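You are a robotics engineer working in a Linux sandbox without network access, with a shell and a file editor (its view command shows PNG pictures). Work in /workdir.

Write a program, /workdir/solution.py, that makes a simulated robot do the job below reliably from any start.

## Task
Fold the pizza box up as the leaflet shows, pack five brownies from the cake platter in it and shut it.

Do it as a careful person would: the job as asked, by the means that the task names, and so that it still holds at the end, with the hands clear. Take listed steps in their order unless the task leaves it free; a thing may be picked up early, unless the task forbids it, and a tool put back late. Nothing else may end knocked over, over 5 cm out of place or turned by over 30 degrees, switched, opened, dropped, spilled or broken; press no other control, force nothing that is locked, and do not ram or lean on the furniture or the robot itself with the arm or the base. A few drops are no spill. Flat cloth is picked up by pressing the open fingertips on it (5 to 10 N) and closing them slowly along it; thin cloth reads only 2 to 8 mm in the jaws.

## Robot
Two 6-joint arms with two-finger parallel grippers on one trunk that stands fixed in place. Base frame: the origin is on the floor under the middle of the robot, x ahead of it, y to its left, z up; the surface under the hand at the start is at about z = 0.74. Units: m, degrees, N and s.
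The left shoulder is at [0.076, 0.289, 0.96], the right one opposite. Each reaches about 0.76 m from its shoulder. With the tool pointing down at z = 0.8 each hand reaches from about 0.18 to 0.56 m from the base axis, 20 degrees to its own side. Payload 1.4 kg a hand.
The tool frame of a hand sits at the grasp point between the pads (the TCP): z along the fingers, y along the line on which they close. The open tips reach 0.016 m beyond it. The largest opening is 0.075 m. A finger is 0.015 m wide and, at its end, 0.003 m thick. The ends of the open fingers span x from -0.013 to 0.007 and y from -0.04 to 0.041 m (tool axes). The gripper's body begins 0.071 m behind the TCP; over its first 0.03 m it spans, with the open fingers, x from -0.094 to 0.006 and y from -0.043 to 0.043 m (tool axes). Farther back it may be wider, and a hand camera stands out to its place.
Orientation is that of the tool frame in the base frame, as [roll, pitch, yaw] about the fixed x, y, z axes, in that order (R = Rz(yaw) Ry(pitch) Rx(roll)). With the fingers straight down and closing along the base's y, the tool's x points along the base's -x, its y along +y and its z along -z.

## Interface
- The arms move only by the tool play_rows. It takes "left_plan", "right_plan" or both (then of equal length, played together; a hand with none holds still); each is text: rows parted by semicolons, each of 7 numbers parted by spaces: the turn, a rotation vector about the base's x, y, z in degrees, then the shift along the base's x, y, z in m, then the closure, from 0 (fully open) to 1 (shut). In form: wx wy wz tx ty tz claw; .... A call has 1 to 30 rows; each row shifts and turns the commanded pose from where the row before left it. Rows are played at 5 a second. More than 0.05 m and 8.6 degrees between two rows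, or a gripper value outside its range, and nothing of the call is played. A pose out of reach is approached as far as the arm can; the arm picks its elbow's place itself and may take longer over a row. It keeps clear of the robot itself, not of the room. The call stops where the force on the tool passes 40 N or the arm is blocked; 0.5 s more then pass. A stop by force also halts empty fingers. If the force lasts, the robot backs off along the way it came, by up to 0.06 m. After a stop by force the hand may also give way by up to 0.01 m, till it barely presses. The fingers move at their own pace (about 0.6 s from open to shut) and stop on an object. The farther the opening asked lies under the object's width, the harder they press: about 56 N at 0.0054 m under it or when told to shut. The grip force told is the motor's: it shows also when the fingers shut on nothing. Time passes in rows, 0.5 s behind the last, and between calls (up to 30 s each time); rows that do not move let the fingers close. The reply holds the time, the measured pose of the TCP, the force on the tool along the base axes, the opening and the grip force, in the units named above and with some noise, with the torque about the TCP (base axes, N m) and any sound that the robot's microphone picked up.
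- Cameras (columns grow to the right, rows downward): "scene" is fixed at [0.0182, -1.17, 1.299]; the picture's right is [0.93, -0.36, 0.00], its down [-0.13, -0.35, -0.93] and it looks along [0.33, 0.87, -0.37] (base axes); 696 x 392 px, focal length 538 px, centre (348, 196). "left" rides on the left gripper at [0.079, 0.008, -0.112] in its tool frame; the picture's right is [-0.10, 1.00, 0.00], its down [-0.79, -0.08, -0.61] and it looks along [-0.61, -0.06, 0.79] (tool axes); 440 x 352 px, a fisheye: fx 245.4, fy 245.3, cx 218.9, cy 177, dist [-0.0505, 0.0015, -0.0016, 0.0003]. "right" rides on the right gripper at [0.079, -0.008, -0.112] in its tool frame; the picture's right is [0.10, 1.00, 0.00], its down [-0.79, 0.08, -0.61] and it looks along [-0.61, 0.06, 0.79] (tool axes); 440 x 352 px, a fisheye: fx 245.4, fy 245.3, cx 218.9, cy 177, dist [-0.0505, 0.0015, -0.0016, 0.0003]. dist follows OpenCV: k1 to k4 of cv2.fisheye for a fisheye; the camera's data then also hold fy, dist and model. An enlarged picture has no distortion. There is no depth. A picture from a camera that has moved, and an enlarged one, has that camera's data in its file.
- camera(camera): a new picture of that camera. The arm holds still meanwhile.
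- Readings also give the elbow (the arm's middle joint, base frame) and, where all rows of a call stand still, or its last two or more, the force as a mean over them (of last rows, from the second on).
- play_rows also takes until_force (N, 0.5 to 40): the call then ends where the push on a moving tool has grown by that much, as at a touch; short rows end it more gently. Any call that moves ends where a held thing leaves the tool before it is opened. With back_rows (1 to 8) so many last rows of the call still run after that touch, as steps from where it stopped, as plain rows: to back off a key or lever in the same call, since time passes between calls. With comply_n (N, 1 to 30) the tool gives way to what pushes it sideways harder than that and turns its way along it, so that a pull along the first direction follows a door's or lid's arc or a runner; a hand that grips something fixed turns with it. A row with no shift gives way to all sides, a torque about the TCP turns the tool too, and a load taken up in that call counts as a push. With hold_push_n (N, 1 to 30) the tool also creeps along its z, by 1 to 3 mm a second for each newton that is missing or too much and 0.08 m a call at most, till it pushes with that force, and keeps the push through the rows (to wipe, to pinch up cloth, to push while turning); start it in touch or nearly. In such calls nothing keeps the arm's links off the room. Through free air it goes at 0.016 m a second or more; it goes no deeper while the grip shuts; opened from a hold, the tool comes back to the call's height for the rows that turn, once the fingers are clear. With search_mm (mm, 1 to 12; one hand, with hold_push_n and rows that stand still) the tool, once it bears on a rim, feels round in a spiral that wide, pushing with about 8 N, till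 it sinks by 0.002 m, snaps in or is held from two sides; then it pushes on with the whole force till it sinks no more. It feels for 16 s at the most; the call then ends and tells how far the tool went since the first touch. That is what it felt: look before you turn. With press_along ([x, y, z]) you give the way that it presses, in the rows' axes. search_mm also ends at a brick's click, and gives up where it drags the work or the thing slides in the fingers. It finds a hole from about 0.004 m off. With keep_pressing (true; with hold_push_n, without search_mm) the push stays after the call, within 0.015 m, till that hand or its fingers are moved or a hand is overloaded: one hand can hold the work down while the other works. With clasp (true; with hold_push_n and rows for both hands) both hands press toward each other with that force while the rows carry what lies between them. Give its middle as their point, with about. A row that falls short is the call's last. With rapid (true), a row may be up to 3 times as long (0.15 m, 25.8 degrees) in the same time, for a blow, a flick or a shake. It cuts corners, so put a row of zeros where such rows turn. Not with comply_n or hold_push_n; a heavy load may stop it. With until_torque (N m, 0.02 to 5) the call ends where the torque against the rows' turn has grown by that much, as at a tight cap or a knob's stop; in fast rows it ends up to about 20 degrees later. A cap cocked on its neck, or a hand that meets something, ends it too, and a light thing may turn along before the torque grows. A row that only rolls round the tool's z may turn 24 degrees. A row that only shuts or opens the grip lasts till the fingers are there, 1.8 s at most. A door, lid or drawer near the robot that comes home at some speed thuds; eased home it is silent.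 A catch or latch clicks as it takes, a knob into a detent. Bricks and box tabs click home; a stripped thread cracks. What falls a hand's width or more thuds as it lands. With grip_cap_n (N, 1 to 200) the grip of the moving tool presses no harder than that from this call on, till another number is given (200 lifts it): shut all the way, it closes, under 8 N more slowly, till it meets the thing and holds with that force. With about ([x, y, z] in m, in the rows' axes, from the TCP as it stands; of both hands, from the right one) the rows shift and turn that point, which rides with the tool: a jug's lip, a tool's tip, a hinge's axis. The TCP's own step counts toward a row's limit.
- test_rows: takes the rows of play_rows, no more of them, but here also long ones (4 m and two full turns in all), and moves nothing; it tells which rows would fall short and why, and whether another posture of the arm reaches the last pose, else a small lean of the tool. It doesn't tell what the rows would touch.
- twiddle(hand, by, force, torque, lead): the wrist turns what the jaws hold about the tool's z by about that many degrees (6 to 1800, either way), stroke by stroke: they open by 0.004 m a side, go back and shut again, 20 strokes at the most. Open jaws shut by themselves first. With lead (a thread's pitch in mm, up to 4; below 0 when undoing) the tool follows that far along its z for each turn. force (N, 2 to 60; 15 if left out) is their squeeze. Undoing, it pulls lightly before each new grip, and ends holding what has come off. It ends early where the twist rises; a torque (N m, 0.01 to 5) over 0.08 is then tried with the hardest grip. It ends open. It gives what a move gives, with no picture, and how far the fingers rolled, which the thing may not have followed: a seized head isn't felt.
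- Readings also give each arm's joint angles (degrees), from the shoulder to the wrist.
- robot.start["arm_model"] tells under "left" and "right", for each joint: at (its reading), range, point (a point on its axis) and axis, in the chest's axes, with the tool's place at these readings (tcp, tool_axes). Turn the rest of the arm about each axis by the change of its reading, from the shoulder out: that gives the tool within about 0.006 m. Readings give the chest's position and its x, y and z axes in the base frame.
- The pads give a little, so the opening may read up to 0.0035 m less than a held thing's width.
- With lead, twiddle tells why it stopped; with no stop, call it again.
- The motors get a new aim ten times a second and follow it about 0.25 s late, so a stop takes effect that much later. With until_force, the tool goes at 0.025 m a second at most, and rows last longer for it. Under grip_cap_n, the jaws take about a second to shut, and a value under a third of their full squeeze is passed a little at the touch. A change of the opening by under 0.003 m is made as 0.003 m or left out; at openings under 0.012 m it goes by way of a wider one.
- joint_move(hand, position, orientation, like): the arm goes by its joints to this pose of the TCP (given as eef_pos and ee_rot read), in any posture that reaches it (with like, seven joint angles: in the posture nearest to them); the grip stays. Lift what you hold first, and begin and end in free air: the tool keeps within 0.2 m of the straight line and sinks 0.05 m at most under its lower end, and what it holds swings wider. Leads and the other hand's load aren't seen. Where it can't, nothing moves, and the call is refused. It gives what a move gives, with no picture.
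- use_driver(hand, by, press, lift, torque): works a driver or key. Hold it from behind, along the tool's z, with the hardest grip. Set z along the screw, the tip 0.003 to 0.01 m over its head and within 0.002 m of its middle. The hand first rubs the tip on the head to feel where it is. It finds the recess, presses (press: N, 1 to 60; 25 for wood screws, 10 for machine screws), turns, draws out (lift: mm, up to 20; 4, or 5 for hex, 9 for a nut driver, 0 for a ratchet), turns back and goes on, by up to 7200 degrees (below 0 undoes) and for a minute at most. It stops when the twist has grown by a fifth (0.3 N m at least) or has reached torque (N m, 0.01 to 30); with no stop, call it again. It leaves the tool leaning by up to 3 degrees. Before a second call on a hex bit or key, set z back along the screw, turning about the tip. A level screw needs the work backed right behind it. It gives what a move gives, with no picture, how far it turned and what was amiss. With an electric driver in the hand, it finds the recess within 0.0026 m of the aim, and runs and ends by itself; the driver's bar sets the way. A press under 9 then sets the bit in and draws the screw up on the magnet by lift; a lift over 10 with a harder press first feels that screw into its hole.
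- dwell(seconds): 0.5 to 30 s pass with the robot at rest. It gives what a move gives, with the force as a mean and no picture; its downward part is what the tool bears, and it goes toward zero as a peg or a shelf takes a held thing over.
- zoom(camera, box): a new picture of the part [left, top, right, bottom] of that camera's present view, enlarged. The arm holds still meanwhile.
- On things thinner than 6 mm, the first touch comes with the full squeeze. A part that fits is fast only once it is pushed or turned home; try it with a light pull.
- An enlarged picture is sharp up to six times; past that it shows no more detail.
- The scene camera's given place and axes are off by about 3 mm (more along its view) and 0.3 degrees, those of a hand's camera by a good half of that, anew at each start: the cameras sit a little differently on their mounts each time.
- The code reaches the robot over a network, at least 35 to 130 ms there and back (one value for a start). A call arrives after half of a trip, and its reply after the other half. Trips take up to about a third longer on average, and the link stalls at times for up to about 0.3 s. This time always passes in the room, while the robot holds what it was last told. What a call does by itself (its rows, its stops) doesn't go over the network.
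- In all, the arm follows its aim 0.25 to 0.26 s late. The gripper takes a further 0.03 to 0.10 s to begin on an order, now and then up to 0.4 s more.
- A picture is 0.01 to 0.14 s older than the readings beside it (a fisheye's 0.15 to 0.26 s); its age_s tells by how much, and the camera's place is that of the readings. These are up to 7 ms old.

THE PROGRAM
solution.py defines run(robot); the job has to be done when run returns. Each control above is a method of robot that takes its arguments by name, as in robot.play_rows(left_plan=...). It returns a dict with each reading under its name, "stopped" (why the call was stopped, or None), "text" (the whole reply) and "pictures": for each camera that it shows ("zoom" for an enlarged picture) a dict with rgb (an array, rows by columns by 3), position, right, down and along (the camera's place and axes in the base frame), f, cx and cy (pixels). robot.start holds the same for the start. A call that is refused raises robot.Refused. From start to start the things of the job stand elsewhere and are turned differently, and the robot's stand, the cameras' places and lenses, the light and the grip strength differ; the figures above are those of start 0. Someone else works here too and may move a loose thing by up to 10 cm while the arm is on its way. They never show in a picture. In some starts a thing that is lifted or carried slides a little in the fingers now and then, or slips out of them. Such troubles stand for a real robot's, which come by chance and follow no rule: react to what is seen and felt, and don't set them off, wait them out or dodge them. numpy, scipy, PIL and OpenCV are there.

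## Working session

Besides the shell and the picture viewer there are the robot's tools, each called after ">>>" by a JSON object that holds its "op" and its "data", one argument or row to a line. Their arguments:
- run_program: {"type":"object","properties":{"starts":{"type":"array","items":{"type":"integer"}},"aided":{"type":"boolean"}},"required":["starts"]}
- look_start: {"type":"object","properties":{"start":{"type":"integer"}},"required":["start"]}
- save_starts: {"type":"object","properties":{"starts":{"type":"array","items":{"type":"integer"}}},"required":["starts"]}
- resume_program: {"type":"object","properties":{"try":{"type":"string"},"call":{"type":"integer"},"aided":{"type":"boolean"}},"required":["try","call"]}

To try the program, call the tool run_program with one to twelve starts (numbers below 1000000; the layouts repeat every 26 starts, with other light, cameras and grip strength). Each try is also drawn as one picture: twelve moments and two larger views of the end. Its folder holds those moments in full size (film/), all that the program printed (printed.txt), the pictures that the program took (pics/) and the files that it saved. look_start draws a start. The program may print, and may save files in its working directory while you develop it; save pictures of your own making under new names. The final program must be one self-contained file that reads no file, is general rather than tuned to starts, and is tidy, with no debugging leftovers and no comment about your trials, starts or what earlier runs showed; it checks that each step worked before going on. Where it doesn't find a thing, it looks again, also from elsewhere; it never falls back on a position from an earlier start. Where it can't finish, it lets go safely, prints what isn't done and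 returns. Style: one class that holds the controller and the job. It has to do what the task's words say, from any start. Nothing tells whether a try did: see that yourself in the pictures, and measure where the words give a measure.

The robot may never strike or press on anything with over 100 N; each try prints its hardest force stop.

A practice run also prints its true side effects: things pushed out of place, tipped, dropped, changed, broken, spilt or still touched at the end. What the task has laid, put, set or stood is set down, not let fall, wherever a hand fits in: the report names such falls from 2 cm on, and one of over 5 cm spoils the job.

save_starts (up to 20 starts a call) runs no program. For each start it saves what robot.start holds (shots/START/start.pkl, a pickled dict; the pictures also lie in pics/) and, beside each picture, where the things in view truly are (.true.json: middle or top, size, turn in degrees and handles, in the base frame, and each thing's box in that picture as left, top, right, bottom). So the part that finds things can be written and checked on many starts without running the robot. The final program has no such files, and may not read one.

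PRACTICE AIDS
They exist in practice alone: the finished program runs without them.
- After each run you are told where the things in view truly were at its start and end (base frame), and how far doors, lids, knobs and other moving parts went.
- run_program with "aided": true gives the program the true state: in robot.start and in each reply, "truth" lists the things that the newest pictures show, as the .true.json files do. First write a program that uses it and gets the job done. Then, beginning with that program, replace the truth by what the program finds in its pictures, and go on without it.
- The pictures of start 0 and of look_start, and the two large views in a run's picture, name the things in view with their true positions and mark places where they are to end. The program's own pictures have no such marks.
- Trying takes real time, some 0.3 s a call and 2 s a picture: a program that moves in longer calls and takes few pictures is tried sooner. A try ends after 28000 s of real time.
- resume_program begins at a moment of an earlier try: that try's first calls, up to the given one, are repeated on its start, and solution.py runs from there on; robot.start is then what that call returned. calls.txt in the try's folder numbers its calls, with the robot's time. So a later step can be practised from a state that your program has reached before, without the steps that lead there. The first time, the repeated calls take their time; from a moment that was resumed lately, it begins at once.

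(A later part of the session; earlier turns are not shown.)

```bash
cd /workdir; sed -n 295,324p src/a_head.py; cat src/c_*.py
```

```text
def find_fingertip(planes, pixel):
    """Apex of the dark finger that ends near pixel, or None unless it stands out against card all round."""
    left, top = np.round(pixel).astype(int) - 14
    _, warmth, light = (cv2.resize(plane[top:top + 28, left:left + 28], None, fx=4, fy=4) for plane in planes)
    ground, finger = np.median(light[:16]), np.percentile(light[-16:], 10)
    dark = light < (ground + finger) / 2
    if ground < finger + 60 or dark[:16].any() or np.mean(warmth[~dark] > 0.14) < 0.93:
        return None
    labels = cv2.connectedComponents(dark.astype(np.uint8))[1]
    rows, columns = np.nonzero(labels == np.bincount(labels[dark]).argmax())
    return vec(left + (columns[rows < rows.min() + 4].mean() + 0.5) / 4 - 0.5, top + rows.min() / 4 - 0.5)


def find_cake(rgb):
    """Where a picture shows a brownie's top, which is redder than card."""
    red, green, blue = np.moveaxis(cv2.GaussianBlur(rgb.astype(np.float32), (0, 0), 1), -1, 0)
    return ((red - blue > 0.14 * (red + blue)) & (green - blue < 0.44 * (red - blue)) & (red > 70)).astype(np.float32)


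def find_squares(mask, side):
    """Squares of this side in a mask: row, column, turn in degrees, and how well each stands out (1 at the best)."""
    half = side
    inside = np.abs(np.indices((2 * half + 1,) * 2) - half).max(0) / (side / 2)
    template = (np.clip((1 - inside) * side / 2 + 0.5, 0, 1) * 2 - (inside < 1.3)).astype(np.float32) / side ** 2
    yaws = np.arange(-42, 46, 3)
    scores = np.array([cv2.filter2D(mask, -1, cv2.warpAffine(template, cv2.getRotationMatrix2D((half, half), float(yaw), 1),
                                                             template.shape)) for yaw in yaws])
    best, found = scores.max(0), []
    while best.max() > 0.45:

    def snap(self, hand):
        return self.robot.camera(camera=hand)['pictures'][hand]

    def overhead(self, hand, x, y, height, yaw, pitch):
        """Take a hand to a view of the table; y and yaw are given as for the left hand."""
        self.glide(hand, Way(vec(x, y * SIDE[hand], TABLE + height), attitude(yaw * SIDE[hand], pitch), OPEN, np.zeros(6)))

    def look(self, hand):
        """Find the box from where the hand is, or else from farther off."""
        for view in (None, (0.28, 0.1, 0.22, 0, -6), (0.3, 0.25, 0.23, -40, -3), (0.3, 0, 0.2, -20, 0), (0.4, 0.2, 0.2, -70, 0)):
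            if view:
                self.let_go()
                self.overhead(hand, *view)
            picture = self.snap(hand)
            if self.observe(hand, picture):
                return picture
        raise GiveUp('the box is not to be seen')

    # ------------------------------------------------------------ what the arms can reach

    def way(self, point, tool, width, tip=TIP, force=NONE, at=None):
        """A waypoint, given in the box frame: the tool's point tip is there, and pushes with force (or at does)."""
        origin, axes = self.box_frame()
        tool = axes @ tool
        arm, force = np.broadcast_arrays(tool @ (tip if at is None else at), force @ axes.T)
        return Way(origin + point @ axes.T - tool @ tip, tool, width, np.concatenate([force, np.cross(arm, force)], -1))

    def carried(self, way, place):
        """The waypoint as it would be if the box stood at this place (x, y, yaw)."""
        swing = spin((place[..., 2:] - self.state[BOX][2]) * Z)
        return Way(place * [1, 1, 0] + TABLE * Z + apply(swing, way.tcp - self.box_frame()[0]), swing @ way.tool, way.width,
                   np.concatenate([apply(swing, way.wrench[..., :3]), apply(swing, way.wrench[..., 3:])], -1))

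    def motor_angles(self, hand, way):
        """The joints' readings at a waypoint, how far the command must lie beyond them, and the reach to spare."""
        errors = self.state[ARM[hand]]
        q, spare = inverse(self.root[hand] + errors[12:15], way.tcp, way.tool)
        jacobian, weight = forward(self.root[hand], q)[2:4]
        give = apply(undo(jacobian), way.wrench) / STIFFNESS
        strain = np.linalg.norm(apply(jacobian[..., :3, :], give), axis=-1)
        give = give * (MOST_STRAIN / np.maximum(strain, MOST_STRAIN))[..., None]
        return q - errors[:6] - errors[6:12] * weight + FLEX * give, give, np.minimum(spare - 0.004, 0.4 * (0.125 - strain))

    def margin(self, hand, way):
        """How far a waypoint is within the arm's limits, in degrees of its joints or in mm."""
        q, give, spare = self.motor_angles(hand, way)
        tcp, tool, *_, balls = forward(self.root[hand], q + give)
        hull = tcp[..., None, :] + HULL @ undo(tool)
        ledge = (outside(hull, *LEDGE) - LEDGE_GAP - 0.012 * (np.abs(hull[..., 1]) > 0.22)).min(-1)
        ledge = np.minimum(ledge, outside(hull - self.root[hand], *COLUMN).min(-1) - LEDGE_GAP)
        for points, gap in ((hull, 0.046), (balls[..., 1:4, :], 0.09)):
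            ledge = np.minimum(ledge, np.linalg.norm(points[..., :2] - POLE, axis=-1).min(-1) - gap)
        joints = [np.minimum(a - JOINT_RANGE[:, 0], JOINT_RANGE[:, 1] - a).min(-1) for a in (q, q + give)]
        elbow = np.minimum(q, q + give)[..., 2] - ELBOW_BEND - np.radians(8)
        return np.minimum(1000 * np.minimum(spare, ledge), np.degrees(np.min([elbow, *joints], 0)))

    def occupied(self, hand, way, commanded=False):
        """The room that an arm takes up at a waypoint, as the robot reckons it."""
        q, give, _ = self.motor_angles(hand, way)
        tcp, tool, *_, balls = forward(self.root[hand], q + give * commanded)
        halves = BULK[1] + np.asarray(way.width)[..., None, None] * np.outer(X, Y / 2)
        corners = (BULK[0][:, None] + halves[..., None, :] * CORNERS).reshape(*halves.shape[:-2], -1, 3)
        return tcp, tool, halves, tcp[..., None, :] + corners @ undo(tool), balls

    @staticmethod
    def between(one, other):
        """The gap in mm between two arms, each as occupied gives it."""
        gaps = [np.linalg.norm(one[4][..., None, :] - other[4][..., None, :, :], axis=-1).min((-1, -2)) - 2 * BALL]
        for (tcp, tool, halves, _, _), (*_, corners, balls) in ((one, other), (other, one)):
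            for points, radius in ((corners, 0), (balls, BALL)):
                local = (points - tcp[..., None, :]) @ tool
                gaps += [outside(local, middle, halves[..., k, None, :]).min(-1) - radius for k, middle in enumerate(BULK[0])]
        return 1000 * np.min(gaps, 0)

    def leeway(self, way, points):
        """The gap in mm between a hand at a waypoint and points that are given in the box frame."""
        origin, axes = self.box_frame()
        local = (origin + np.r_[points, [-Z]] @ axes.T - way.tcp[..., None, :]) @ way.tool
        body = np.minimum(outside(local, vec(-0.044, 0, -0.13), vec(0.05, 0.06, 0.07)),
                          outside(local, vec(0.05, 0, -0.125), vec(0.05, 0.02, 0.025)))
        local[..., 1] = np.abs(np.abs(local[..., 1]) - np.asarray(way.width)[..., None] / 2)
        normals, distances = finger_faces(0)
        return 1000 * np.minimum((local @ normals.T - distances).max(-1), body).min(-1)

    # ------------------------------------------------------------ moving the arms

    def rebase(self, hand, width, stopped=False):
        """Take the arm's present pose as the start of its next move."""
        q = inverse(self.root[hand], *self.read_pose(hand))[0]
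        felt = np.r_[self.reading[hand + '_contact_force'], self.reading[hand + '_ft_torque']]
        beyond = -forward(self.root[hand], q)[2].T @ felt / STIFFNESS
        if not stopped:                                    # the wrist's share of the reading is too noisy to use
            beyond = self.lag[hand] = np.r_[np.clip(beyond, -FRICTION_LAG, FRICTION_LAG)[:3], self.lag[hand][3:]]
        self.joints[hand], self.command[hand] = q, forward(self.root[hand], q + beyond)[:2]
        self.aim[hand] = Way(*self.true_pose(hand), width, np.zeros(6))

    def row_count(self, hand, way, step, by_joints):
        ends = sum(self.motor_angles(hand, stack([self.aim[hand], way]))[:2])
        tcp, tool = forward(self.root[hand], ends)[:2]
        swing = np.abs(ends[1] - ends[0]).max() / 0.23 if by_joints else np.linalg.norm(rotvec_of(tool[1] @ tool[0].T)) / 0.115
        return int(max(np.linalg.norm(tcp[1] - tcp[0]) / step, abs(way.width - self.aim[hand].width) / step, swing)) + 1

    def row(self, hand, way, share, by_joints):
        """The row that goes on to this share of the leg to a waypoint. It allows for the joints' give and friction."""
        start = self.aim[hand]
        tcp, width, wrench = (start[k] + share * (way[k] - start[k]) for k in (0, 2, 3))
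        if by_joints:
            first, last = sum(self.motor_angles(hand, stack([start, way]))[:2])
            q, give = first + (last - first) * (1 - np.cos(np.pi * share) + 2 * share) / 4, 0
        else:
            tool = spin(share * rotvec_of(way.tool @ start.tool.T)) @ start.tool
            q, give, _ = self.motor_angles(hand, Way(tcp, tool, width, wrench))
        self.lag[hand] = np.clip(self.lag[hand] + 3 * (q - self.joints[hand]), -FRICTION_LAG, FRICTION_LAG)
        (from_tcp, from_tool), (tcp, tool) = self.command[hand], forward(self.root[hand], q + give + self.lag[hand])[:2]
        self.joints[hand], self.command[hand] = q, (tcp, tool)
        return np.r_[np.degrees(rotvec_of(tool @ from_tool.T)), tcp - from_tcp, np.clip(1 - width / OPEN, 0, 1)]

    def move(self, plans, step=0.035, still=0, by_joints=False, **options):
        """Play each hand's waypoints, in step with the other's. Tells whether they were played to their end."""
        rows, legs = [], []
        for leg in range(max(map(len, plans.values()))):
            ends = {hand: ways[min(leg, len(ways) - 1)] for hand, ways in plans.items()}
            count = max(self.row_count(hand, end, step, by_joints) for hand, end in ends.items())
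            for share in np.arange(1, count + 1) / count:
                row = np.array([self.row(hand, end, share, by_joints) for hand, end in ends.items()])
                size = max(np.linalg.norm(row[:, :3], axis=1).max() / 8.5, np.linalg.norm(row[:, 3:6], axis=1).max() / 0.049)
                parts = int(size / (3 if by_joints else 1)) + 1
                rows += [row / ([parts] * 6 + [1])] * parts
                legs += [leg] * parts
            self.aim.update(ends)
        rows = np.array(rows + [rows[-1] * ([0] * 6 + [1])] * still)
        if still:                                          # the fingers answer sooner than the arm
            rows[1:, :, 6] = rows[:-1, :, 6].copy()
        for first in range(0, len(rows), 30):
            texts = {hand + '_plan': ';'.join(' '.join('%.5f' % value for value in row) for row in rows[first:first + 30, number])
                     for number, hand in enumerate(plans)}
            self.reading = self.robot.play_rows(**texts, **options, **({'rapid': True} if by_joints else {}))
            self.clicks += str(self.reading.get('heard')).count('click')
            if self.reading['stopped'] or 'out of reach' in self.reading['text']:
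                self.recover(plans)
                slipped = re.search(r'row (\d+).*held thing left', self.reading['stopped'] or '')
                leg = legs[min(first + int(slipped.group(1)), len(legs)) - 1] if slipped else None
                return bool(slipped) and self.move({hand: ways[min(leg, len(ways) - 1):] for hand, ways in plans.items()},
                                                   step, still, by_joints, **options)
        return True

    def recover(self, moved):
        """After a call that fell short, go on from where the arms are, and press on the box again."""
        told = self.reading
        for hand in HANDS:
            held = self.aim[hand]
            if hand in moved or told['stopped']:
                self.rebase(hand, held.width, stopped=True)
                brace = self.bracing.pop(hand, None)
                if brace is not None:
                    self.move({hand: [held._replace(tcp=self.aim[hand].tcp)]})
                    self.bracing[hand] = brace
        self.reading = {**self.reading, 'stopped': told['stopped'], 'text': told['text']}

    def settle(self, plans, tolerance=0.002, **options):
        """Move through free air, and correct the last pose till it is met. Tells whether it nearly is."""
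        self.move(plans, still=1, **options)
        for attempt in range(3):
            for hand, ways in plans.items():
                self.rebase(hand, ways[-1].width)
            miss = max(np.linalg.norm(self.aim[hand].tcp - ways[-1].tcp) for hand, ways in plans.items())
            if miss < tolerance or attempt == 2:
                return miss < max(tolerance, 0.005)
            if 'other arm' in self.reading['text']:
                self.give_way([hand for hand in HANDS if hand not in plans and hand not in self.bracing] or list(plans))
            self.move({hand: ways[-1:] for hand, ways in plans.items()}, still=1)

    def give_way(self, hands):
        """Move these hands a little up and out to their own sides."""
        self.move({hand: [self.aim[hand]._replace(tcp=self.aim[hand].tcp + vec(0, 0.05 * SIDE[hand], 0.02))] for hand in hands})

    def glide(self, hand, way, tolerance=0.02, **others):
        """Travel to a waypoint in free air, over the top of the box; the other hand travels along or makes room."""
        other, start = OTHER[hand], self.aim[hand]
        if not others and other not in self.bracing:
            path = stack([end._replace(tcp=tcp) for end in (start, way) for tcp in np.linspace(start.tcp, way.tcp, 6)[2:]])
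            if self.between(self.occupied(hand, path), self.occupied(other, self.aim[other])).min() < 15:
                self.park(other)
        return self.settle({name: self.over_the_box(name, end) for name, end in {hand: way, **others}.items()},
                           tolerance, step=0.06, by_joints=True)

    def over_the_box(self, hand, way):
        height = TABLE + max(0.045 + self.rim()[:, 2].max(), 0.075)
        return [lifted(end, max(height - end.tcp[2], 0)) for end in (self.aim[hand], way) if end.tcp[2] < height - 0.01] + [way]

    def park(self, hand):
        spot = Way(vec(0.3, 0.45 * SIDE[hand], TABLE + 0.24), attitude(), OPEN, np.zeros(6))
        if np.linalg.norm(self.aim[hand].tcp - spot.tcp) > 0.03:
            self.settle({hand: self.over_the_box(hand, spot)}, 0.03, step=0.06, by_joints=True)
```

```bash
cd /workdir; cat src/d_*.py src/e_*.py
```

```text
    # ------------------------------------------------------------ laying the box ready for a step

    def survey(self):
        """Find the blank and the platter, and calibrate both arms on the blank from several sides."""
        first = self.search('right', self.reading['pictures']['right'])
        self.reset(BOX, first, vec(0.03, 0.03, 0.1))
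        for hand in HANDS:
            self.park(OTHER[hand])
            middle = SIDE[hand] * (self.state[BOX][1] - 0.09)
            for x, y, *pose in ((0.28, 0.05, 0.22, 0, -6), (0.33, 0.17, 0.16, -80, 0), (0.36, 0.05, 0.1, 35, 5)):
                self.overhead(hand, x, np.clip(middle + y, 0.03, 0.35), *pose)
                picture = self.look(hand)
                self.learn_fingertips(hand, picture)
                self.note_brownies(hand, picture)
        lain = self.state[BOX][0] if abs(self.state[BOX][0] - first[0]) < 0.04 else first[0]
        self.table_edge = lain - 0.146                     # the table is known to reach as far as the blank has lain
        self.platter_edge = lain + 0.2
        if len(self.loose) < 3:
            self.seek_brownies()
        if not self.loose:
            raise GiveUp('no brownies are to be seen')
        self.platter_edge = np.median([brownie[0] for brownie in self.loose]) - 0.036

    def rim(self, hinge=None, angle=None):
        """Points on the edges of all panels, in the box frame; a hinge may be supposed to stand at another angle."""
        folds = self.state[FOLDS].copy()
        if hinge:
            folds[HINGES.index(hinge)] = np.radians(angle)
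        turns, shifts = fold_blank(folds)
        return apply(turns[RIM_PANEL], RIM_POINT) + shifts[RIM_PANEL]

    def obstacles(self, hinge=None):
        """Points on the raised panels that stay where they are, and points that the hinge's panels pass through."""
        moved = MOVED_BY[RIM_PANEL, HINGES.index(hinge)] if hinge else np.zeros(len(RIM_PANEL), bool)
        fixed = self.rim()[~moved]
        swept = [self.rim(hinge, angle)[moved][::3] for angle in range(15, 170, 15) if hinge and hinge != 'front wall']
        return fixed[fixed[:, 2] > 0.008][::2], np.concatenate([np.zeros((0, 3))] + swept)

    def brace_way(self, brace, force=NONE):
        return self.way(brace.spot, brace.tool, 0, force=force - brace.press * Z)

    def braces(self, hand, spots, press, obstacles):
        """The ways in which a hand can press on one of the spots without touching the obstacles, and their costs."""
        side = -SIDE[hand]
        x, y, yaw, pitch, roll = np.array([(*spot, yaw, *tilt) for spot, yaw, tilt in product(
            spots, (0, 45, -45, 90, -90), ((0, 0), (18, 0), (0, 18), (18, 18), (32, 10), (0, 30)))]).T
        found = Brace(np.c_[x, y, np.full(len(x), CARD)], turn(Y, -pitch) @ turn(X, side * roll) @ attitude(side * yaw), press)
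        gap = self.leeway(self.brace_way(found), obstacles)
        fits = gap >= min(gap.max(), 6)
        cost = 0.015 * np.abs(yaw) + 0.08 * np.hypot(pitch, roll) + 0.3 * np.maximum(14 - gap, 0)
        return Brace(found.spot[fits], found.tool[fits], press), cost[fits]

    def room(self, places):
        """How many mm the box would have to spare at these places, toward the platter and the table's edge."""
        rim = self.rim()[::2]
        far = (rim[:, 0] * np.cos(places[:, 2:]) - rim[:, 1] * np.sin(places[:, 2:]) - 0.008 * (rim[:, 2] > 0.012)).max(1)
        return 1000 * np.minimum(self.platter_edge - far - places[:, 0], places[:, 0] - self.table_edge - 0.045)

    def over_table(self, way):
        """How many mm the fingers keep off the platter and, where they are down on the table, off its edge."""
        x, _, z = np.moveaxis(way.tcp + TIP[2] * way.tool[..., 2] - TABLE * Z, -1, 0)
        half = (np.asarray(way.width) / 2 + 0.005) * np.abs(way.tool[..., 0, 1])
        return 1000 * np.minimum(self.platter_edge - x - half + 0.5 * np.maximum(z - 0.03, 0), x - half - self.table_edge + (z > 0.008))

    def plan(self, choices, places, effort, spots, press, hinge):
        """The best of the places, the choices and the other hand's braces, with its score and its least margin."""
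        def worth(margin):
            return np.minimum(np.minimum(margin, 14), 3 * margin)

        def reach(hand, ways):
            there = self.carried(ways, places[:, None])
            return np.minimum(self.margin(hand, there), self.over_table(there))

        fixed, swept = self.obstacles(hinge)
        room, holders, best = self.room(places), {}, (-np.inf,)
        for choice in choices:
            phases, other = choice.phases(), OTHER[choice.hand]
            ways = stack(phases[0][:1] + [way for phase in phases[1:] for way in phase[::-5][::-1]])
            margin = np.minimum(np.minimum(reach(choice.hand, ways).min(1), room), self.leeway(ways, fixed).min() + 3)
            cost = effort + choice.cost
            if (worth(margin) - cost).max() <= best[0] + (2 if press else 0):
                continue
            brace = None
            if press:
                if other not in holders:
                    options, costs = self.braces(other, spots, press, np.r_[fixed, swept])
                    holders[other] = options, costs, reach(other, self.brace_way(options))
                options, costs, holds = holders[other]
                likely = places[np.argmax(worth(np.minimum(margin, holds.max(1))) - cost)]
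                worker = self.occupied(choice.hand, self.carried(Way(*(part[:, None] for part in ways)), likely), True)
                holder = self.carried(self.brace_way(options), likely)
                gap = np.min([*self.between(worker, self.occupied(other, holder)),
                              *self.between(worker, self.occupied(other, holder, True)),
                              *self.between([part[[0, -1]] for part in worker], self.occupied(other, lifted(holder, 0.09)))], 0)
                if other in self.bracing:
                    held = self.bracing[other]
                    costs = costs + 3 * np.any((options.spot != held.spot) | np.any(options.tool != held.tool, -1), -1)
                margin = np.minimum(np.minimum(margin[:, None], holds), gap + 3)
                cost = cost[:, None] + costs + 12 * self.swivel(ways, options) ** 2
            index = np.unravel_index(np.argmax(worth(margin) - cost), margin.shape)
            if press:
                brace = Brace(options.spot[index[1]], options.tool[index[1]], press)
            best = max(best, (worth(margin[index]) - cost[index], margin[index], index[0], choice, brace), key=lambda entry: entry[0])
        return best

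    def swivel(self, ways, braces):
        """The most that a hand's pushes turn the box about each brace, as a share of what its friction withstands."""
        origin, axes = self.box_frame()
        torque = np.cross(ways.tcp[:, None] - origin - braces.spot @ axes.T, ways.wrench[:, None, :3])[..., 2]
        lever = np.maximum(0.14 ** 2 - (braces.spot ** 2).sum(1), 0.006) / 0.12
        return (np.abs(torque) / (0.55 * (braces.press - ways.wrench[:, 2:3]) * lever)).max(0)

    def arrange(self, choices, spots=(), press=0, hinge=None):
        """Pick one of the choices, slide the box to where that is in reach, and bring the hands to their posts."""
        for attempt in range(6):
            here = self.state[BOX].copy()
            places = np.array([here, *product(np.arange(self.platter_edge - 0.11, self.table_edge + 0.055, -0.012),
                                              (0, 0.05, 0.1, 0.15), np.radians([0, -7, 7]))])[:None if attempt < 4 else 1]
            away = np.abs(places - here)
            effort = (away @ [30, 10, 0] + np.abs(places - [0, 0.08, 0]) @ [0, 10, 12] + 5 + 4 * attempt) * np.any(away, 1)
            score, margin, index, choice, brace = self.plan(choices, places[:1], effort[:1], spots, press, hinge)
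            if score < 6 - 4 * attempt:
                score, margin, index, choice, brace = self.plan(choices, places, effort, spots, press, hinge)
            if index:
                self.slide_box(places[index])
                continue
            if margin < -8:
                break
            other = OTHER[choice.hand]
            if not (brace and other in self.bracing and all(map(np.array_equal, brace, self.bracing[other]))):
                self.let_go()
            self.glide(choice.hand, choice.phases()[0][0])
            self.look(choice.hand)
            if np.linalg.norm((self.state[BOX] - here) * [1, 1, 0.2]) > 0.025:
                self.let_go()
            elif not brace or self.bracing or self.brace(other, brace):
                return choice
        raise GiveUp('the box cannot be brought to where it can be worked on')

    def brace(self, hand, brace):
        """Bring the shut fingers down on the box and press. Tells whether they got there."""
        way = self.brace_way(brace)
        if self.settle({hand: self.over_the_box(hand, lifted(way, 0.02))}, 0.006, step=0.06, by_joints=True):
            self.move({hand: [lifted(way, height) for height in (0.012, 0.006, 0)]
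                       + [way._replace(wrench=share * way.wrench) for share in (0.15, 0.35, 0.65, 1)]})
            self.bracing[hand] = brace
            self.disturb(0.002, 0.5)
            self.observe(OTHER[hand], self.snap(OTHER[hand]))
        return hand in self.bracing

    def let_go(self):
        """Lift the hand that holds the box down, if one does."""
        for hand in list(self.bracing):
            del self.bracing[hand]
            way = self.aim[hand]._replace(tcp=self.true_pose(hand, loaded=True)[0])
            self.settle({hand: [self.aim[hand]._replace(wrench=0.4 * way.wrench), lifted(way, 0.006), lifted(way, 0.1)]}, 0.03)
            self.disturb(0.002, 0.5)

    def push(self, hand, ways, **options):
        """Move a hand against the box, while the hand that holds it down pushes back."""
        plans, other = {hand: ways}, OTHER[hand]
        if other in self.bracing:
            held, forces = self.aim[other], stack(ways).wrench[:, :3] * [-0.6, -0.6, 0] - self.bracing[other].press * Z
            plans[other] = [held._replace(wrench=np.r_[force, np.cross(held.tool @ TIP, force)]) for force in forces]
        return self.move(plans, **options)

    def slide_box(self, place):
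        """Slide the box to a place (x, y, yaw) with a finger of each hand on it."""
        self.let_go()
        start, braces = self.state[BOX].copy(), {}
        for hand, rows in (('left', (0.13, 0.04) if self.angle('wall top') < 4 else (0.04, 0)), ('right', (-0.24, -0.19))):
            options, costs = self.braces(hand, list(product((0, -0.04, 0.04), rows)), 12, self.obstacles()[0])
            margins = self.margin(hand, self.carried(self.brace_way(options), np.array([[start], [place]]))).min(0)
            best = np.argmax(np.minimum(margins, 14) - costs + 20 * np.abs(options.spot[:, 1] + 0.09))
            braces[hand] = Brace(options.spot[best], options.tool[best], 9)

        def touch(hand, height=0.0, force=NONE):
            return self.way(braces[hand].spot + height * Z, braces[hand].tool, 0, force=force)

        def touching():
            return {hand: brace._replace(spot=self.in_box(hand, TIP)[0] * [1, 1, 0] + CARD * Z) for hand, brace in braces.items()}

        self.glide('left', touch('left', 0.025), 0.008, right=touch('right', 0.025))
        self.move({hand: [touch(hand, *step) for step in ((0.014,), (0.007,), (0,), (0, -4 * Z), (0, -9 * Z))] for hand in HANDS})
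        braces = touching()
        count = int(np.linalg.norm((place - start) * [1, 1, 0.25]) / 0.015) + 2
        plans, pulls = {hand: [] for hand in HANDS}, {}
        for share in np.arange(1, count + 1) / count:
            self.state[BOX] = start + share * (place - start)
            for hand in HANDS:
                heading = np.r_[(place - start)[:2], 0] @ self.box_frame()[1] + (place - start)[2] * np.cross(Z, braces[hand].spot)
                pulls[hand] = 5 * heading / (np.linalg.norm(heading) + 0.002)
                plans[hand].append(self.brace_way(braces[hand], pulls[hand]))
        self.move(plans, still=1)
        for _ in range(2):
            short = {hand: braces[hand].spot - brace.spot for hand, brace in touching().items()}
            if max(map(np.linalg.norm, short.values())) > 0.004:
                pulls = {hand: pulls[hand] + 200 * short[hand] for hand in HANDS}
                self.move({hand: [self.brace_way(braces[hand], pulls[hand])] for hand in HANDS}, still=1)
        braces = touching()
        self.settle({hand: [touch(hand, force=-6 * Z), touch(hand, 0.005), touch(hand, 0.11)._replace(width=OPEN)]
                     for hand in HANDS}, 0.02)
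        self.disturb(0.01, 3)
        for hand in HANDS:
            self.look(hand)

    # ------------------------------------------------------------ folding a panel that lies on the table

    @staticmethod
    def crease_line(hinge, along):
        """A point on a crease, the way across it to the panel's edge, and how far that is."""
        panel = PANELS[hinge]
        return (panel.hinge + along * np.abs(np.cross(panel.outward, Z)) + CARD / 2 * Z, panel.outward,
                ((panel.outline - panel.hinge) @ panel.outward).max() - 0.003 * (hinge == 'inner wall'))

    def pinch_phases(self, hinge, along, tool):
        """Waypoints to stand astride of a flat panel, to pinch it, to lean so that its edge lifts, and to let go."""
        origin, out, radius = self.crease_line(hinge, along)
        inset, outer = 0.0705 - radius, np.sign(tool[:, 1] @ out)

        def at(lean, width, press=0, shared=0, up=0.0, squeeze=0):
            inner_tip, outer_tip = (vec(-0.001, side * (width / 2 + 0.001), TIP[2]) for side in (-outer, outer))
            return self.way(origin - inset * out + (CARD / 2 + up) * Z, turn(np.cross(out, Z), lean) @ tool, width - squeeze,
                            inner_tip, -press * (Z + 0.15 * (lean > 0) * out), inner_tip + shared * (outer_tip - inner_tip))

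        return [[at(0, OPEN, up=0.085), at(-2.3, OPEN, up=0.012)],
                [at(-2.3, OPEN, up=up) for up in (0.008, 0.004, 0)] + [at(-2.3, OPEN, press, 0.3) for press in (4, 9, 14, 20)],
                [at(-2.3, OPEN, 20, 0.3, squeeze=0.0165)] * 4,
                [at(lean, 0.069, 20 - lean / 5, squeeze=0.02) for lean in np.linspace(0, 34, 7)[1:]],
                [at(34, 0.072, 7), at(34, OPEN, 4), at(34, OPEN, up=0.005), at(15, OPEN, up=0.03), at(0, OPEN, up=0.085)]]

    def pinch(self, hand, phases):
        """Lift the edge of a flat panel. Tells whether the jaws held it to the end."""
        above, down, grip, lean, away = phases
        held = (self.settle({hand: above[1:]}, 0.0025) and self.move({hand: down}) and self.move({hand: grip}, grip_cap_n=13)
                and self.move({hand: lean}, step=0.05, grip_cap_n=13) and self.reading[hand + '_gripper_force'] > 2)
        self.settle({hand: away}, 0.03, grip_cap_n=200)
        self.disturb(0.004, 1.5)
        return held

    def sweep_phases(self, side, along, tool, lean):
        """Waypoints for the outer finger: down beside a side whose edge is off the table, over with it, and back."""
        origin, out, radius = self.crease_line(side, along)
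        tool, first = turn(np.cross(Z, out), lean) @ tool, np.clip(self.angle(side), 10, 18)
        tip = vec(-0.001, np.sign(tool[:, 1] @ out) * OPEN / 2, TIP[2])

        def at(angle, push=0.0, off=0.0, up=0.0):
            radial, back = cos(angle) * out + sin(angle) * Z, sin(angle) * out - cos(angle) * Z
            overlap = np.interp(angle, (50, 85), (radius * sin(first), 0.014)) * (radial if angle > 84 else Z + sin(lean) * out)
            turning, slant = np.interp(angle, (10, 60, 90, 130, 160), (2.5, 3.5, 5, 6, 22)), np.interp(angle, (10, 50, 80), (21, 50, 80))
            return self.way(origin + radius * radial + CARD / 2 * sin(angle) * back - overlap + off * out + up * Z,
                            tool, OPEN, tip, -push * turning * (back + radial * cos(slant) / sin(slant)))

        return [[at(first, off=0.008, up=0.03), at(first, off=0.008, up=0.015)],
                [at(first, off=0.008), at(first), at(first, 0.5)] + [at(angle, 1) for angle in np.linspace(first, 168, 17)],
                [at(angle, 0.3) for angle in np.linspace(160, 82, 4)] + [at(82, off=0.01), at(82, off=0.01, up=0.07)]]

    def sweep(self, hand, phases):
        """Push a side over, down to the floor, and let it spring back."""
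        above, over, back = phases
        if self.settle({hand: above}, 0.003):
            self.push(hand, over, still=4)
            self.push(hand, back[:-1])
        self.settle({hand: back[-1:]}, 0.03)
        self.disturb(0.007, 3)

    def side_phases(self, side, along, tool, lean):
        return self.pinch_phases(side, along, tool) + self.sweep_phases(side, along, tool, lean)

    def fold_side(self, side):
        """Fold a side over, far enough for it to spring back to nearly upright."""
        across = np.sign(PANELS[side].hinge[0])
        choices = [Choice(10 * abs(along) + 0.4 * (6 - lean), hand, partial(self.side_phases, side, along, attitude(yaw), lean))
                   for lean, along, hand, yaw in product((6, -2), (0, 0.04, -0.04, 0.075, -0.075), HANDS, (90, -90))]
        spots = list(product(across * vec(0.02, -0.02, -0.06), (-0.085, -0.05, 0, 0.05, 0.085)))
        for _ in range(5):
            choice = self.arrange(choices, spots, 22, side)
            for _ in range(3):
                if self.angle(side) > 17:
                    break
                held = self.pinch(choice.hand, choice.phases()[:5])
                self.expect(side, 20 if held else 8, 12)
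                self.look(choice.hand)
            self.sweep(choice.hand, choice.phases()[5:])
            self.expect(side, 60, 22)
            for ear in EARS:
                if PANELS[ear].parent == side:
                    self.expect(ear, -10, 10)
            self.look(choice.hand)
            if self.angle(side) > 68:
                return
        raise GiveUp('the %s does not stay up' % side)

    def fold_sides(self):
        for side in SIDES:
            self.fold_side(side)

    # ------------------------------------------------------------ the ears

    def behind(self, hinge, angle, spot, tool, off=0.0, push=0.0):
        """The waypoint at which the shut fingers touch the back of a panel, their tip by a spot of the flat blank."""
        folds, number = self.state[FOLDS].copy(), NAMES.index(hinge)
        folds[number - 1] = np.radians(angle)
        rotation, shift = (part[number] for part in fold_blank(folds))
        tip, back = rotation @ spot + shift, -rotation[:, 2]
        normals, distances = finger_faces(0)
        edge = (RIM_POINT[RIM_PANEL == number] @ rotation.T + shift - tip) @ tool + TIP
        rates = normals @ (back @ tool)
        crossings = (edge @ normals.T - distances) / np.where(np.abs(rates) < 1e-6, 1e-6, rates)
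        enter, leave = np.where(rates > -1e-6, crossings, -1).max(1), np.where(rates > -1e-6, 1, crossings).min(1)
        clear = max([np.abs(back @ tool) @ vec(0.008, 0.003, 0), *leave[leave > enter]])
        return self.way(tip + (clear + CARD / 2 + off) * back, tool, 0, force=-push * back)

    def nudge_phases(self, hinge, spot, tool, bend, rest):
        """Waypoints to come down behind a standing panel, to push it till it is bent so far, and to let it spring back."""
        start = self.angle(hinge)
        down = self.behind(hinge, start - min(2 * self.doubt(hinge), 20), spot, tool, 0.012)
        back = [self.behind(hinge, bend + share * (rest - bend), spot, tool, 0.008 * share) for share in (0.33, 0.67, 1)]
        return [[lifted(down, 0.075), lifted(down, 0.04)], [down],
                [self.behind(hinge, angle, spot, tool, push=1.5 * (angle - start) / (bend - start))
                 for angle in np.linspace(start, bend, int(abs(bend - start) / 12) + 2)],
                back + [lifted(back[-1], 0.08)]]

    def nudge(self, hand, hinge, spot, tools, bend, rest):
        """Push a standing panel over with the shut fingers, in the best of some (cost, orientation) pairs."""
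        choices = [Choice(cost, hand, partial(self.nudge_phases, hinge, spot, tool, bend, rest)) for cost, tool in tools]
        spots = list(product((0, -0.03), -SIDE[hand] * vec(0.04, 0.07, 0.135)))
        above, down, over, back = self.arrange(choices, spots, 14, hinge if 'ear' in hinge else None).phases()
        if self.settle({hand: above[1:]}, 0.004) and self.move({hand: down}, step=0.02):
            self.move({hand: over}, still=2)
        self.settle({hand: back}, 0.03)
        self.disturb(0.003, 1)

    def fold_ear(self, ear):
        """Fold an ear in, with the fingers turned to lie flat on it at the end."""
        panel = PANELS[ear]
        across, along = np.sign(panel.hinge[:2])
        hand = 'left' if along > 0 else 'right'
        tools = [(0.2 * pitch + 0.05 * (60 - yaw), turn(Y, -pitch) @ attitude(yaw * across * along))
                 for pitch, yaw in product((0, 15, 30), (60, 30, 0))]
        self.nudge(hand, ear, panel.hinge + 0.04 * panel.outward + 0.002 * across * X, tools, 155, 92)
        self.expect(ear, 80, 4.5)
        self.expect(panel.parent, min(self.angle(panel.parent), 75), 4)

    def inspect(self, guesses):
        """Look at the whole box from above, and measure the hinges that have a guess (angle, spread) anew."""
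        self.let_go()
        self.glide('left', self.way(vec(0, 0.13, 0.15), attitude(-80), OPEN))
        for hinge, guess in guesses.items():
            self.expect(hinge, *guess)
        self.look('left')
        for hinge in guesses:
            if self.doubt(hinge) > 5:
                self.expect(hinge, self.angle(hinge), 4.5)

    def fold_ears(self):
        for _ in range(3):
            for ear in EARS:
                if self.angle(ear) < 45:
                    self.fold_ear(ear)
            self.inspect(dict.fromkeys(EARS, (78, 30)))
            if min(map(self.angle, EARS)) > 45:
                return
        raise GiveUp('an ear does not stay folded in')

    def straighten(self, side):
        """Push a side upright, from where it springs back less far than it stood."""
        tools = [(0.1 * pitch + 0.02 * abs(yaw), turn(Y, -pitch) @ attitude(yaw)) for pitch, yaw in product((0, 15, 30), (0, 45, -45, 90))]
        self.nudge('left', side, vec(np.sign(PANELS[side].hinge[0]) * 0.135, 0.07, 0), tools, 98, 80)
        self.expect(side, 79, 4)
```

```bash
cd /workdir; cat src/f_*.py src/g_*.py
```

```text
    # ------------------------------------------------------------ the front wall

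    def wall_way(self, finger, y, z, lean, width, push=0, lift=0, squeeze=0, x=-16):
        """The tip of the outer (1) or inner (-1) finger is at y, z across the front wall. Lengths are in mm."""
        return self.way(vec(x, y, z) / 1000, turn(X, -lean) @ attitude(), (width - squeeze) / 1000,
                        TIP + finger * width / 2000 * Y, vec(0, -push, lift))

    def lift_inner_wall(self):
        """Pinch the inner wall till its edge stays off the table, so that a finger can get under it."""
        choice = self.arrange([Choice(0, 'left', partial(self.pinch_phases, 'inner wall', -0.022, attitude()))])
        for count in range(4):
            held = self.pinch('left', choice.phases())
            self.expect('wall top', 10, 4)
            self.look('left')
            if held and count:
                return

    def hook_phases(self):
        """Waypoints to get under the inner wall, to draw it over till the wall's top is creased, and to let go."""
        at = partial(self.wall_way, -1, x=-8)
        return [[at(222, 60, 40, 0), at(220, 10, 40, 0)],
                [at(218, 3, 40, 0), at(218, 3, 40, 0, 0, -2), at(217, 3, 40, 0, 0, -2), at(214, 3, 40, 0, 1, -1), at(201, 5, 40, 0, 2.5),
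                 at(197, 30, 20, 0, 2.5), at(186, 54, -5, 0, 2, -0.5), at(161, 75, -20, 0, 1.6, -1), at(132, 82, -24, 0, 1.3, -1)],
                [at(112, 78, -24, 0, 1.2, -1.3), at(101, 74, -15, 0, 1.2, -1.8), at(94, 68, 5, 30, 1.1, -2.2), at(93, 66, 10, 34, 1.1, -2.2)],
                [at(104, 82, 10, 30), at(135, 105, 10, 30), at(160, 125, 10, 30)]]

    def roll_phases(self):
        """Waypoints to raise the front wall, to bring the inner wall down over the ears, to squeeze it home and to let go."""
        outer, inner = partial(self.wall_way, 1), partial(self.wall_way, -1)
        return [[outer(215, 85, 48, 75), outer(190, 30, 48, 75), outer(168, 12, 48, 75)],
                [outer(141, 14, 48, 75, 0.5, 0.5), outer(134, 27, 48, 75, 1.5, 1.8), outer(121, 37, 52, 75, 3, 1.5),
                 outer(110, 43, 58, 75, 3.5, 0.5)],
                [outer(110, 43, 58, 53, 3.3), inner(74, 80, 48, 54, 2.5, -1), inner(65, 60, 27, 56, 0, -5)],
                [inner(63, 50, 20, 52, -0.5, -10), inner(63, 48, 20, 52, -0.5, -16), inner(63, 46, 20, 52, -0.5, -22)],
                [inner(66, 38, 12, 42, -1.5, -5), inner(78, 24, 3, 28, 0, -3), inner(88, 20, 0, 16, 0, -2)],
                [inner(93, 19, 0, 10, 0, -2, 10)],
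                [inner(85, 18, 0, 27), inner(85, 100, 0, 27)]]

    def lock_phases(self, across=-0.016):
        """Waypoints to come over the top of the rolled wall, to press it down, and to come away."""
        def at(z, press=0):
            return self.way(vec(across, 0.096, z), attitude(-90), 0, force=-press * Z)

        return [[at(0.1), at(0.07)], [at(0.06), at(0.055, 3), at(0.054, 10), at(0.054, 18), at(0.054, 27)], [at(0.056, 5), at(0.07), at(0.12)]]

    def face_wall(self, phases):
        """Have the right hand hold the box's floor down, and the left one stand ready at the front wall."""
        spots = list(product((0, -0.03), (-0.05, -0.07, -0.085)))
        return self.arrange([Choice(0, 'left', phases)], spots, 18, 'front wall').phases()

    def hook(self):
        above, rise, over, away = self.face_wall(lambda: self.hook_phases() + self.roll_phases())[:4]
        if self.settle({'left': above}, 0.002) and self.move({'left': rise}, step=0.012):
            self.move({'left': over}, step=0.012, still=2)
        self.settle({'left': away}, 0.03, step=0.02)
        self.disturb(0.003, 1)
        for hinge, guess in (('front wall', (22, 14)), ('wall top', (45, 18)), ('inner wall', (2, 3))):
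            self.expect(hinge, *guess)
        self.look('left')

    def roll(self):
        """Roll the wall over the ears. Tells whether its two layers have come together."""
        above, rise, over, press, down, home, away = self.face_wall(self.roll_phases)
        if self.settle({'left': above}, 0.003) and self.move({'left': rise + over}, step=0.008, still=1):
            for way in press + press[-1:] * 3:
                if self.in_box('left', TIP - self.width('left') / 2 * Y)[0][2] > 0.042:
                    self.move({'left': [way]}, step=0.008, still=6)
            for way in down:
                self.move({'left': [way]}, step=0.008, still=3)
            for _ in range(3):
                self.move({'left': home}, still=12, grip_cap_n=200)
                if self.holds_wall():
                    break
        rolled = self.holds_wall()
        self.settle({'left': away}, 0.03)
        self.disturb(0.003, 1)
        for hinge, angle in (('front wall', 90), ('wall top', 72), ('inner wall', 107)):
            self.expect(hinge, *((angle, 3) if rolled else (48, 14)))
        return rolled

    def holds_wall(self):
        return 0.0065 < self.width('left') < 0.0102

    def lock(self):
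        """Press the wall's top down till both tabs have clicked into their slots."""
        self.let_go()
        for across in (-0.016, 0.05, -0.05):
            above, down, away = self.arrange([Choice(0, 'left', partial(self.lock_phases, across))]).phases()
            if self.settle({'left': above[1:]}, 0.002):
                self.move({'left': down[:3]}, step=0.008, still=6)
                self.move({'left': down[3:]}, step=0.012, still=10)
            self.settle({'left': away}, 0.03)
            for hinge in ('wall top', 'inner wall'):
                self.expect(hinge, 90, 3)
            if self.clicks >= 2:
                return True
        return False

    def fold_front_wall(self):
        for side in SIDES:
            self.straighten(side)
        self.clicks = 0
        for attempt in range(6):
            if attempt and self.angle('wall top') < 30:
                self.lift_inner_wall()
            if self.angle('wall top') < 30:
                self.hook()
            if self.angle('wall top') >= 30 and self.roll():
                for hinge in SIDES + EARS[2:]:
                    self.expect(hinge, 89, 2)
                if self.lock():
                    return
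        raise GiveUp('the front wall does not lock')

    # ------------------------------------------------------------ the back wall and the lid

    # For a panel as the blank lies flat: a point of its crease, the jaws astride of it, the corner of the jaws
    # that is nearest to the crease, and how far from the crease that corner grips.
    ASTRIDE = {
        'far back ear': (vec(0.146, -0.098, 0), turn(Y, 90) @ attitude(90), vec(-0.027, 0, -0.012), 0),
        'near back ear': (vec(-0.146, -0.098, 0), turn(Y, -90) @ attitude(90), vec(-0.027, 0, -0.012), 0),
        'far wing': (vec(0.092, -0.308, 0), turn(Z, 24) @ attitude(roll=90), vec(0.007, 0, 0.016), 0.025),
        'near wing': (vec(-0.092, -0.308, 0), turn(Z, -24) @ turn(Y, 180) @ attitude(roll=90), vec(0.007, 0, 0.016), 0.025),
        'flap': (vec(0, -0.3457, 0), turn(Z, -25) @ attitude(roll=90), vec(0.002, 0, 0.016), 0.014),
    }

    def posed(self, name, angles):
        """Rotation and shift that take a panel from the flat blank into the box frame, with some hinges at these angles."""
        folds = self.state[FOLDS].copy()
        folds[[HINGES.index(hinge) for hinge in angles]] = np.radians(list(angles.values()))
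        return (part[NAMES.index(name)] for part in fold_blank(folds))

    def jaw_way(self, hinge, raised, twist, width, off=0.0, up=0.0, bent=None, pull=0):
        """The jaws are astride of a panel of the lid, which is twisted so far; off and up take them away from it."""
        crease, tool, lead, reach = self.ASTRIDE[hinge]
        rotation, shift = self.posed('lid', {'back wall': raised, 'lid': self.angle('lid') if bent is None else bent})
        swing = turn(np.cross(PANELS[hinge].outward, Z), twist)
        return self.way(rotation @ (crease + reach * swing @ PANELS[hinge].outward + up * Z) + shift, rotation @ swing @ tool,
                        width, lead + off * Z, -pull * rotation[:, 1], lead)

    def vee_way(self, hinge, raised, slant, width, gap=0.0, off=0.0, depth=0.03):
        """One finger is behind a panel's parent, gap away from it, and the other beyond the standing panel."""
        (crease, tool, lead, _), panel = self.ASTRIDE[hinge], PANELS[hinge]
        rotation, shift = self.posed(panel.parent, {'back wall': raised})
        return self.way(rotation @ (crease - depth * panel.outward - (CARD / 2 + gap) * Z) + shift,
                        rotation @ turn(np.cross(panel.outward, Z), -slant) @ tool, width,
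                        lead + vec(0, -np.sign(tool[2, 1]) * max(width, 0.006) / 2, off))

    def wall_grip(self, height=17, width=0.0, press=0):
        """The left hand's jaws are astride of the front wall, their tips so many mm up; it may hold the box down."""
        return self.way(vec(-16, 98, height) / 1000, attitude(), width, force=-press * Z, at=TIP - 0.06 * Y * (press > 5))

    def twist_phases(self, hinge, raised, bend):
        """Waypoints to grip a panel of the raised lid, to twist it over and back to where it rests, and to let go."""
        rest, settled = self.angle('back wall'), 0.6 * bend - 6
        first = 28 * (hinge == 'near wing')
        return [[self.jaw_way(hinge, rest, first, OPEN, 0.085, 0.04), self.jaw_way(hinge, rest, first, OPEN, 0.08)],
                [self.jaw_way(hinge, rest, first, 0.065)], [self.jaw_way(hinge, rest, first, 0)],
                [self.jaw_way(hinge, rest + (raised - rest) * min(2 * share, 1), first + share * (bend - first), 0)
                 for share in np.linspace(0, 1, 11)],
                [self.jaw_way(hinge, raised + share * (rest - raised), bend + share * (settled - bend), 0) for share in (0.25, 0.5, 0.75, 1)],
                [self.jaw_way(hinge, rest, settled, 0.025, off) for off in (0, 0.04, 0.08)]]

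    def squeeze_phases(self, hinge, raised):
        """Waypoints to come astride of a standing panel and its parent, to squeeze them flat and to let go."""
        rest, vee = self.angle('back wall'), partial(self.vee_way, hinge)
        slant, gap, depth = (55, 0.006, 0.03) if 'ear' in hinge else (0, 0.018, 0.056)
        return [[vee(rest, slant, OPEN, gap, off) for off in (0.078, 0.062)], [vee(rest, slant, OPEN, gap)],
                [vee((rest + raised) / 2, (slant + 48) / 2, OPEN), vee(raised, 48, OPEN)],
                [vee(raised, *step, depth=depth) for step in ((46, 0.062), (38, 0.052), (22, 0.038))]
                + [vee(raised, *step, depth=(depth + 0.03) / 2) for step in ((8, 0.022), (0, 0.008))],
                [vee(raised, 0, 0, depth=(depth + 0.03) / 2)],
                [vee(raised, 0, 0.03), vee(raised, 0, OPEN), vee((rest + raised) / 2, 0, OPEN), vee(rest, 0, OPEN, gap),
                 vee(rest, 0, OPEN, gap, 0.07)]]

    def take_box(self, height=17, opening=0.045):
        """Grip the front wall with the left hand."""
        for _ in range(3):
            self.glide('left', self.wall_grip(100, opening))
            self.look('left')
            if self.settle({'left': [self.wall_grip(65, opening)]}, 0.003):
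                self.move({'left': [self.wall_grip(height, opening)]}, step=0.02)
                self.move({'left': [self.wall_grip(height)]}, still=2, grip_cap_n=200)
                self.holding = self.holds_wall()
                if self.holding:
                    return
                self.leave_box(height, opening)
        raise GiveUp('the front wall cannot be gripped')

    def leave_box(self, height=17, opening=0.04):
        self.bracing.clear()
        self.holding = False
        self.settle({'left': [self.wall_grip(height), self.wall_grip(height, opening), self.wall_grip(75, opening)]}, 0.03, step=0.02)
        self.disturb(0.002, 0.5)

    def hold_still(self, press, height=17):
        """Have the left hand, which grips the front wall, bear down on the table."""
        self.move({'left': [self.wall_grip(height), self.wall_grip(height, press=press)]}, step=0.012)
        self.bracing['left'] = Brace(NONE, np.eye(3), press)

    def present(self, x, y, yaw, tilt):
        """Take the box that the left hand grips to a place, and stand it there, tipped on its front edge."""
        self.bracing.pop('left', None)
        self.state[TILT] = np.radians(max(tilt, 7))
        ways = [lifted(self.wall_grip(), 0.008)]
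        self.state[BOX] = x, y, np.radians(yaw)
        self.settle({'left': ways + [lifted(self.wall_grip(), 0.008)]}, 0.004, step=0.025)
        self.reset(TILT, np.radians(tilt), np.radians(2 * (tilt > 0)))
        self.hold_still(3 if tilt else 14)
        self.disturb(0.006, 2)
        if not self.holds_wall():
            self.reset(TILT, 0, 0)
            self.leave_box()
            self.disturb(0.02, 6)
            self.take_box()
            self.present(x, y, yaw, tilt)

    def stand_back(self, x, y, height, tool=None):
        """Take the right hand in a straight line to a place that is clear of the lid."""
        self.settle({'right': [Way(vec(x, y, TABLE + height), self.aim['right'].tool if tool is None else tool, OPEN, np.zeros(6))]},
                    0.03, step=0.05)

    def peer(self, way):
        self.settle({'right': self.over_the_box('right', way) if self.angle('back wall') < 10 else [way]}, 0.01, step=0.05)
        self.observe('right', self.snap('right'))

    def twist(self, hinge, raised, bend):
        """Grip a panel of the lid and bend it over."""
        for _ in range(3):
            self.peer(self.twist_phases(hinge, raised, bend)[0][0])
            near, around, grip, twist, back, away = self.twist_phases(hinge, raised, bend)
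            self.settle({'right': near[1:] + around}, 0.004)
            self.move({'right': grip}, still=2)
            if self.layers() != 1:
                self.move({'right': around + near[1:]}, step=0.02)
                self.expect('back wall', self.angle('back wall'), 7)
                continue
            self.move({'right': twist}, step=0.02, still=2)
            held = self.layers() == 1
            self.move({'right': back + away}, step=0.02)
            self.expect(hinge, *((0.6 * bend - 12, 6) if held else (35, 20)))
            self.expect('back wall', self.angle('back wall'), 5)
            if held:
                return
        raise GiveUp('the %s cannot be gripped' % hinge)

    def squeeze(self, hinge, raised):
        """Squeeze a standing panel flat against its parent, so that it springs back to a right angle."""
        for _ in range(3):
            self.peer(self.squeeze_phases(hinge, raised)[0][0])
            near, around, slant, close, flat, away = self.squeeze_phases(hinge, raised)
            self.settle({'right': near[1:] + around}, 0.004)
            self.move({'right': slant + close}, step=0.014)
            self.move({'right': flat}, still=3)
            held = self.layers() == 2
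            self.settle({'right': away}, 0.03, step=0.025)
            self.expect(hinge, *((94, 4.5) if held else (65, 15)))
            if held:
                return
            self.disturb(0.006, 2)
        raise GiveUp('the %s does not stay folded in' % hinge)

    def layers(self):
        """How many layers of card the right hand's shut jaws hold."""
        return np.searchsorted([0.001, 0.0034, 0.009], self.width('right'))

    def lid_way(self, across, pitch, raised, bent, along, lean, off=0.0, push=0.0):
        """The shut fingers touch the lid's outer face, so far along it from its hinge."""
        rotation, shift = self.posed('lid', {'back wall': raised, 'lid': bent})
        spot, yaw = vec(across, -0.1525 - along, -CARD / 2 - 0.002 - off), np.interp(lean, (40, 70), (0, -20))
        return self.way(rotation @ spot + shift, turn(X, self.state[TILT] * 180 / np.pi) @ turn(Y, -pitch) @ attitude(yaw, roll=lean), 0,
                        force=push * (rotation[:, 2] + 0.5 * rotation[:, 1] * (bent < 60)))

    RISE = ((45, 0, 0.165, 72), (62, 3, 0.16, 70), (80, 8, 0.15, 68), (92, 17, 0.14, 64))     # as lid_way takes them

    def raise_back_wall(self, x):
        """Tip the box, put a finger under its lid, let the box down again and push the lid upright."""
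        at = partial(self.lid_way, -0.02, 0)
        for _ in range(3):
            self.glide('right', Way(vec(0.33, -0.33, TABLE + 0.27), attitude(-20, roll=72), 0, np.zeros(6)), 0.03)
            self.present(x, 0.16, 0, 32)
            raised = max(self.angle('back wall') - 4, -4)
            self.settle({'right': [at(raised, -2, along, 72, 0.035) for along in (0.275, 0.2)]}, 0.006, step=0.04)
            plans = {hand: [] for hand in HANDS}
            for tilt in np.linspace(32, 0, 6):
                self.reset(TILT, np.radians(tilt), 0)
                plans['left'].append(self.wall_grip(press=3))
                plans['right'].append(at(max(38 - 1.2 * tilt, raised), 0, 0.185, 72))
            self.move(plans, step=0.015)
            self.hold_still(14)
            self.move({'right': [at(*step, push=1) for step in self.RISE]}, step=0.02, still=2)
            self.settle({'right': [at(*step) for step in self.RISE[::-1]] + [at(24, 0, along, 72, 0.02) for along in (0.18, 0.27)]},
                        0.03, step=0.03)
            self.stand_back(0.33, -0.25, 0.32, attitude(-25, roll=50))
            self.disturb(0.006, 2)
            self.expect('lid', -1, 2)
            self.expect('back wall', 24, 10)
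            self.observe('right', self.snap('right'))
            if self.angle('back wall') > 14:
                return
        raise GiveUp('the back wall does not stay up')

    def fold_lid(self):
        """With the box in the left hand, crease the back wall, the wings and the flap."""
        x = np.clip(0.355, self.table_edge + 0.04, self.platter_edge - 0.14)
        self.take_box()
        self.present(x, 0.08, 0, 0)
        for ear in EARS[:2]:
            self.squeeze(ear, 0)
        self.raise_back_wall(x)
        self.present(x, 0.3, -22, 14)
        self.twist('far wing', 28, 168)
        self.stand_back(x - 0.065, -0.08, 0.31)
        self.present(x, 0.25, -10, 13)
        self.twist('near wing', 30, 168)
        self.stand_back(0.33, -0.24, 0.32, attitude(-25, roll=60))
        self.present(x, 0.14, 8, 6)
        self.twist('flap', 20, 123)
        self.squeeze('flap', 60)
        self.stand_back(0.36, -0.33, 0.26, attitude(-25, roll=70))
        self.present(max(0.29, self.platter_edge - 0.274), 0.12, 0, 0)
        self.leave_box()
        self.expect('back wall', 24, 7)
```

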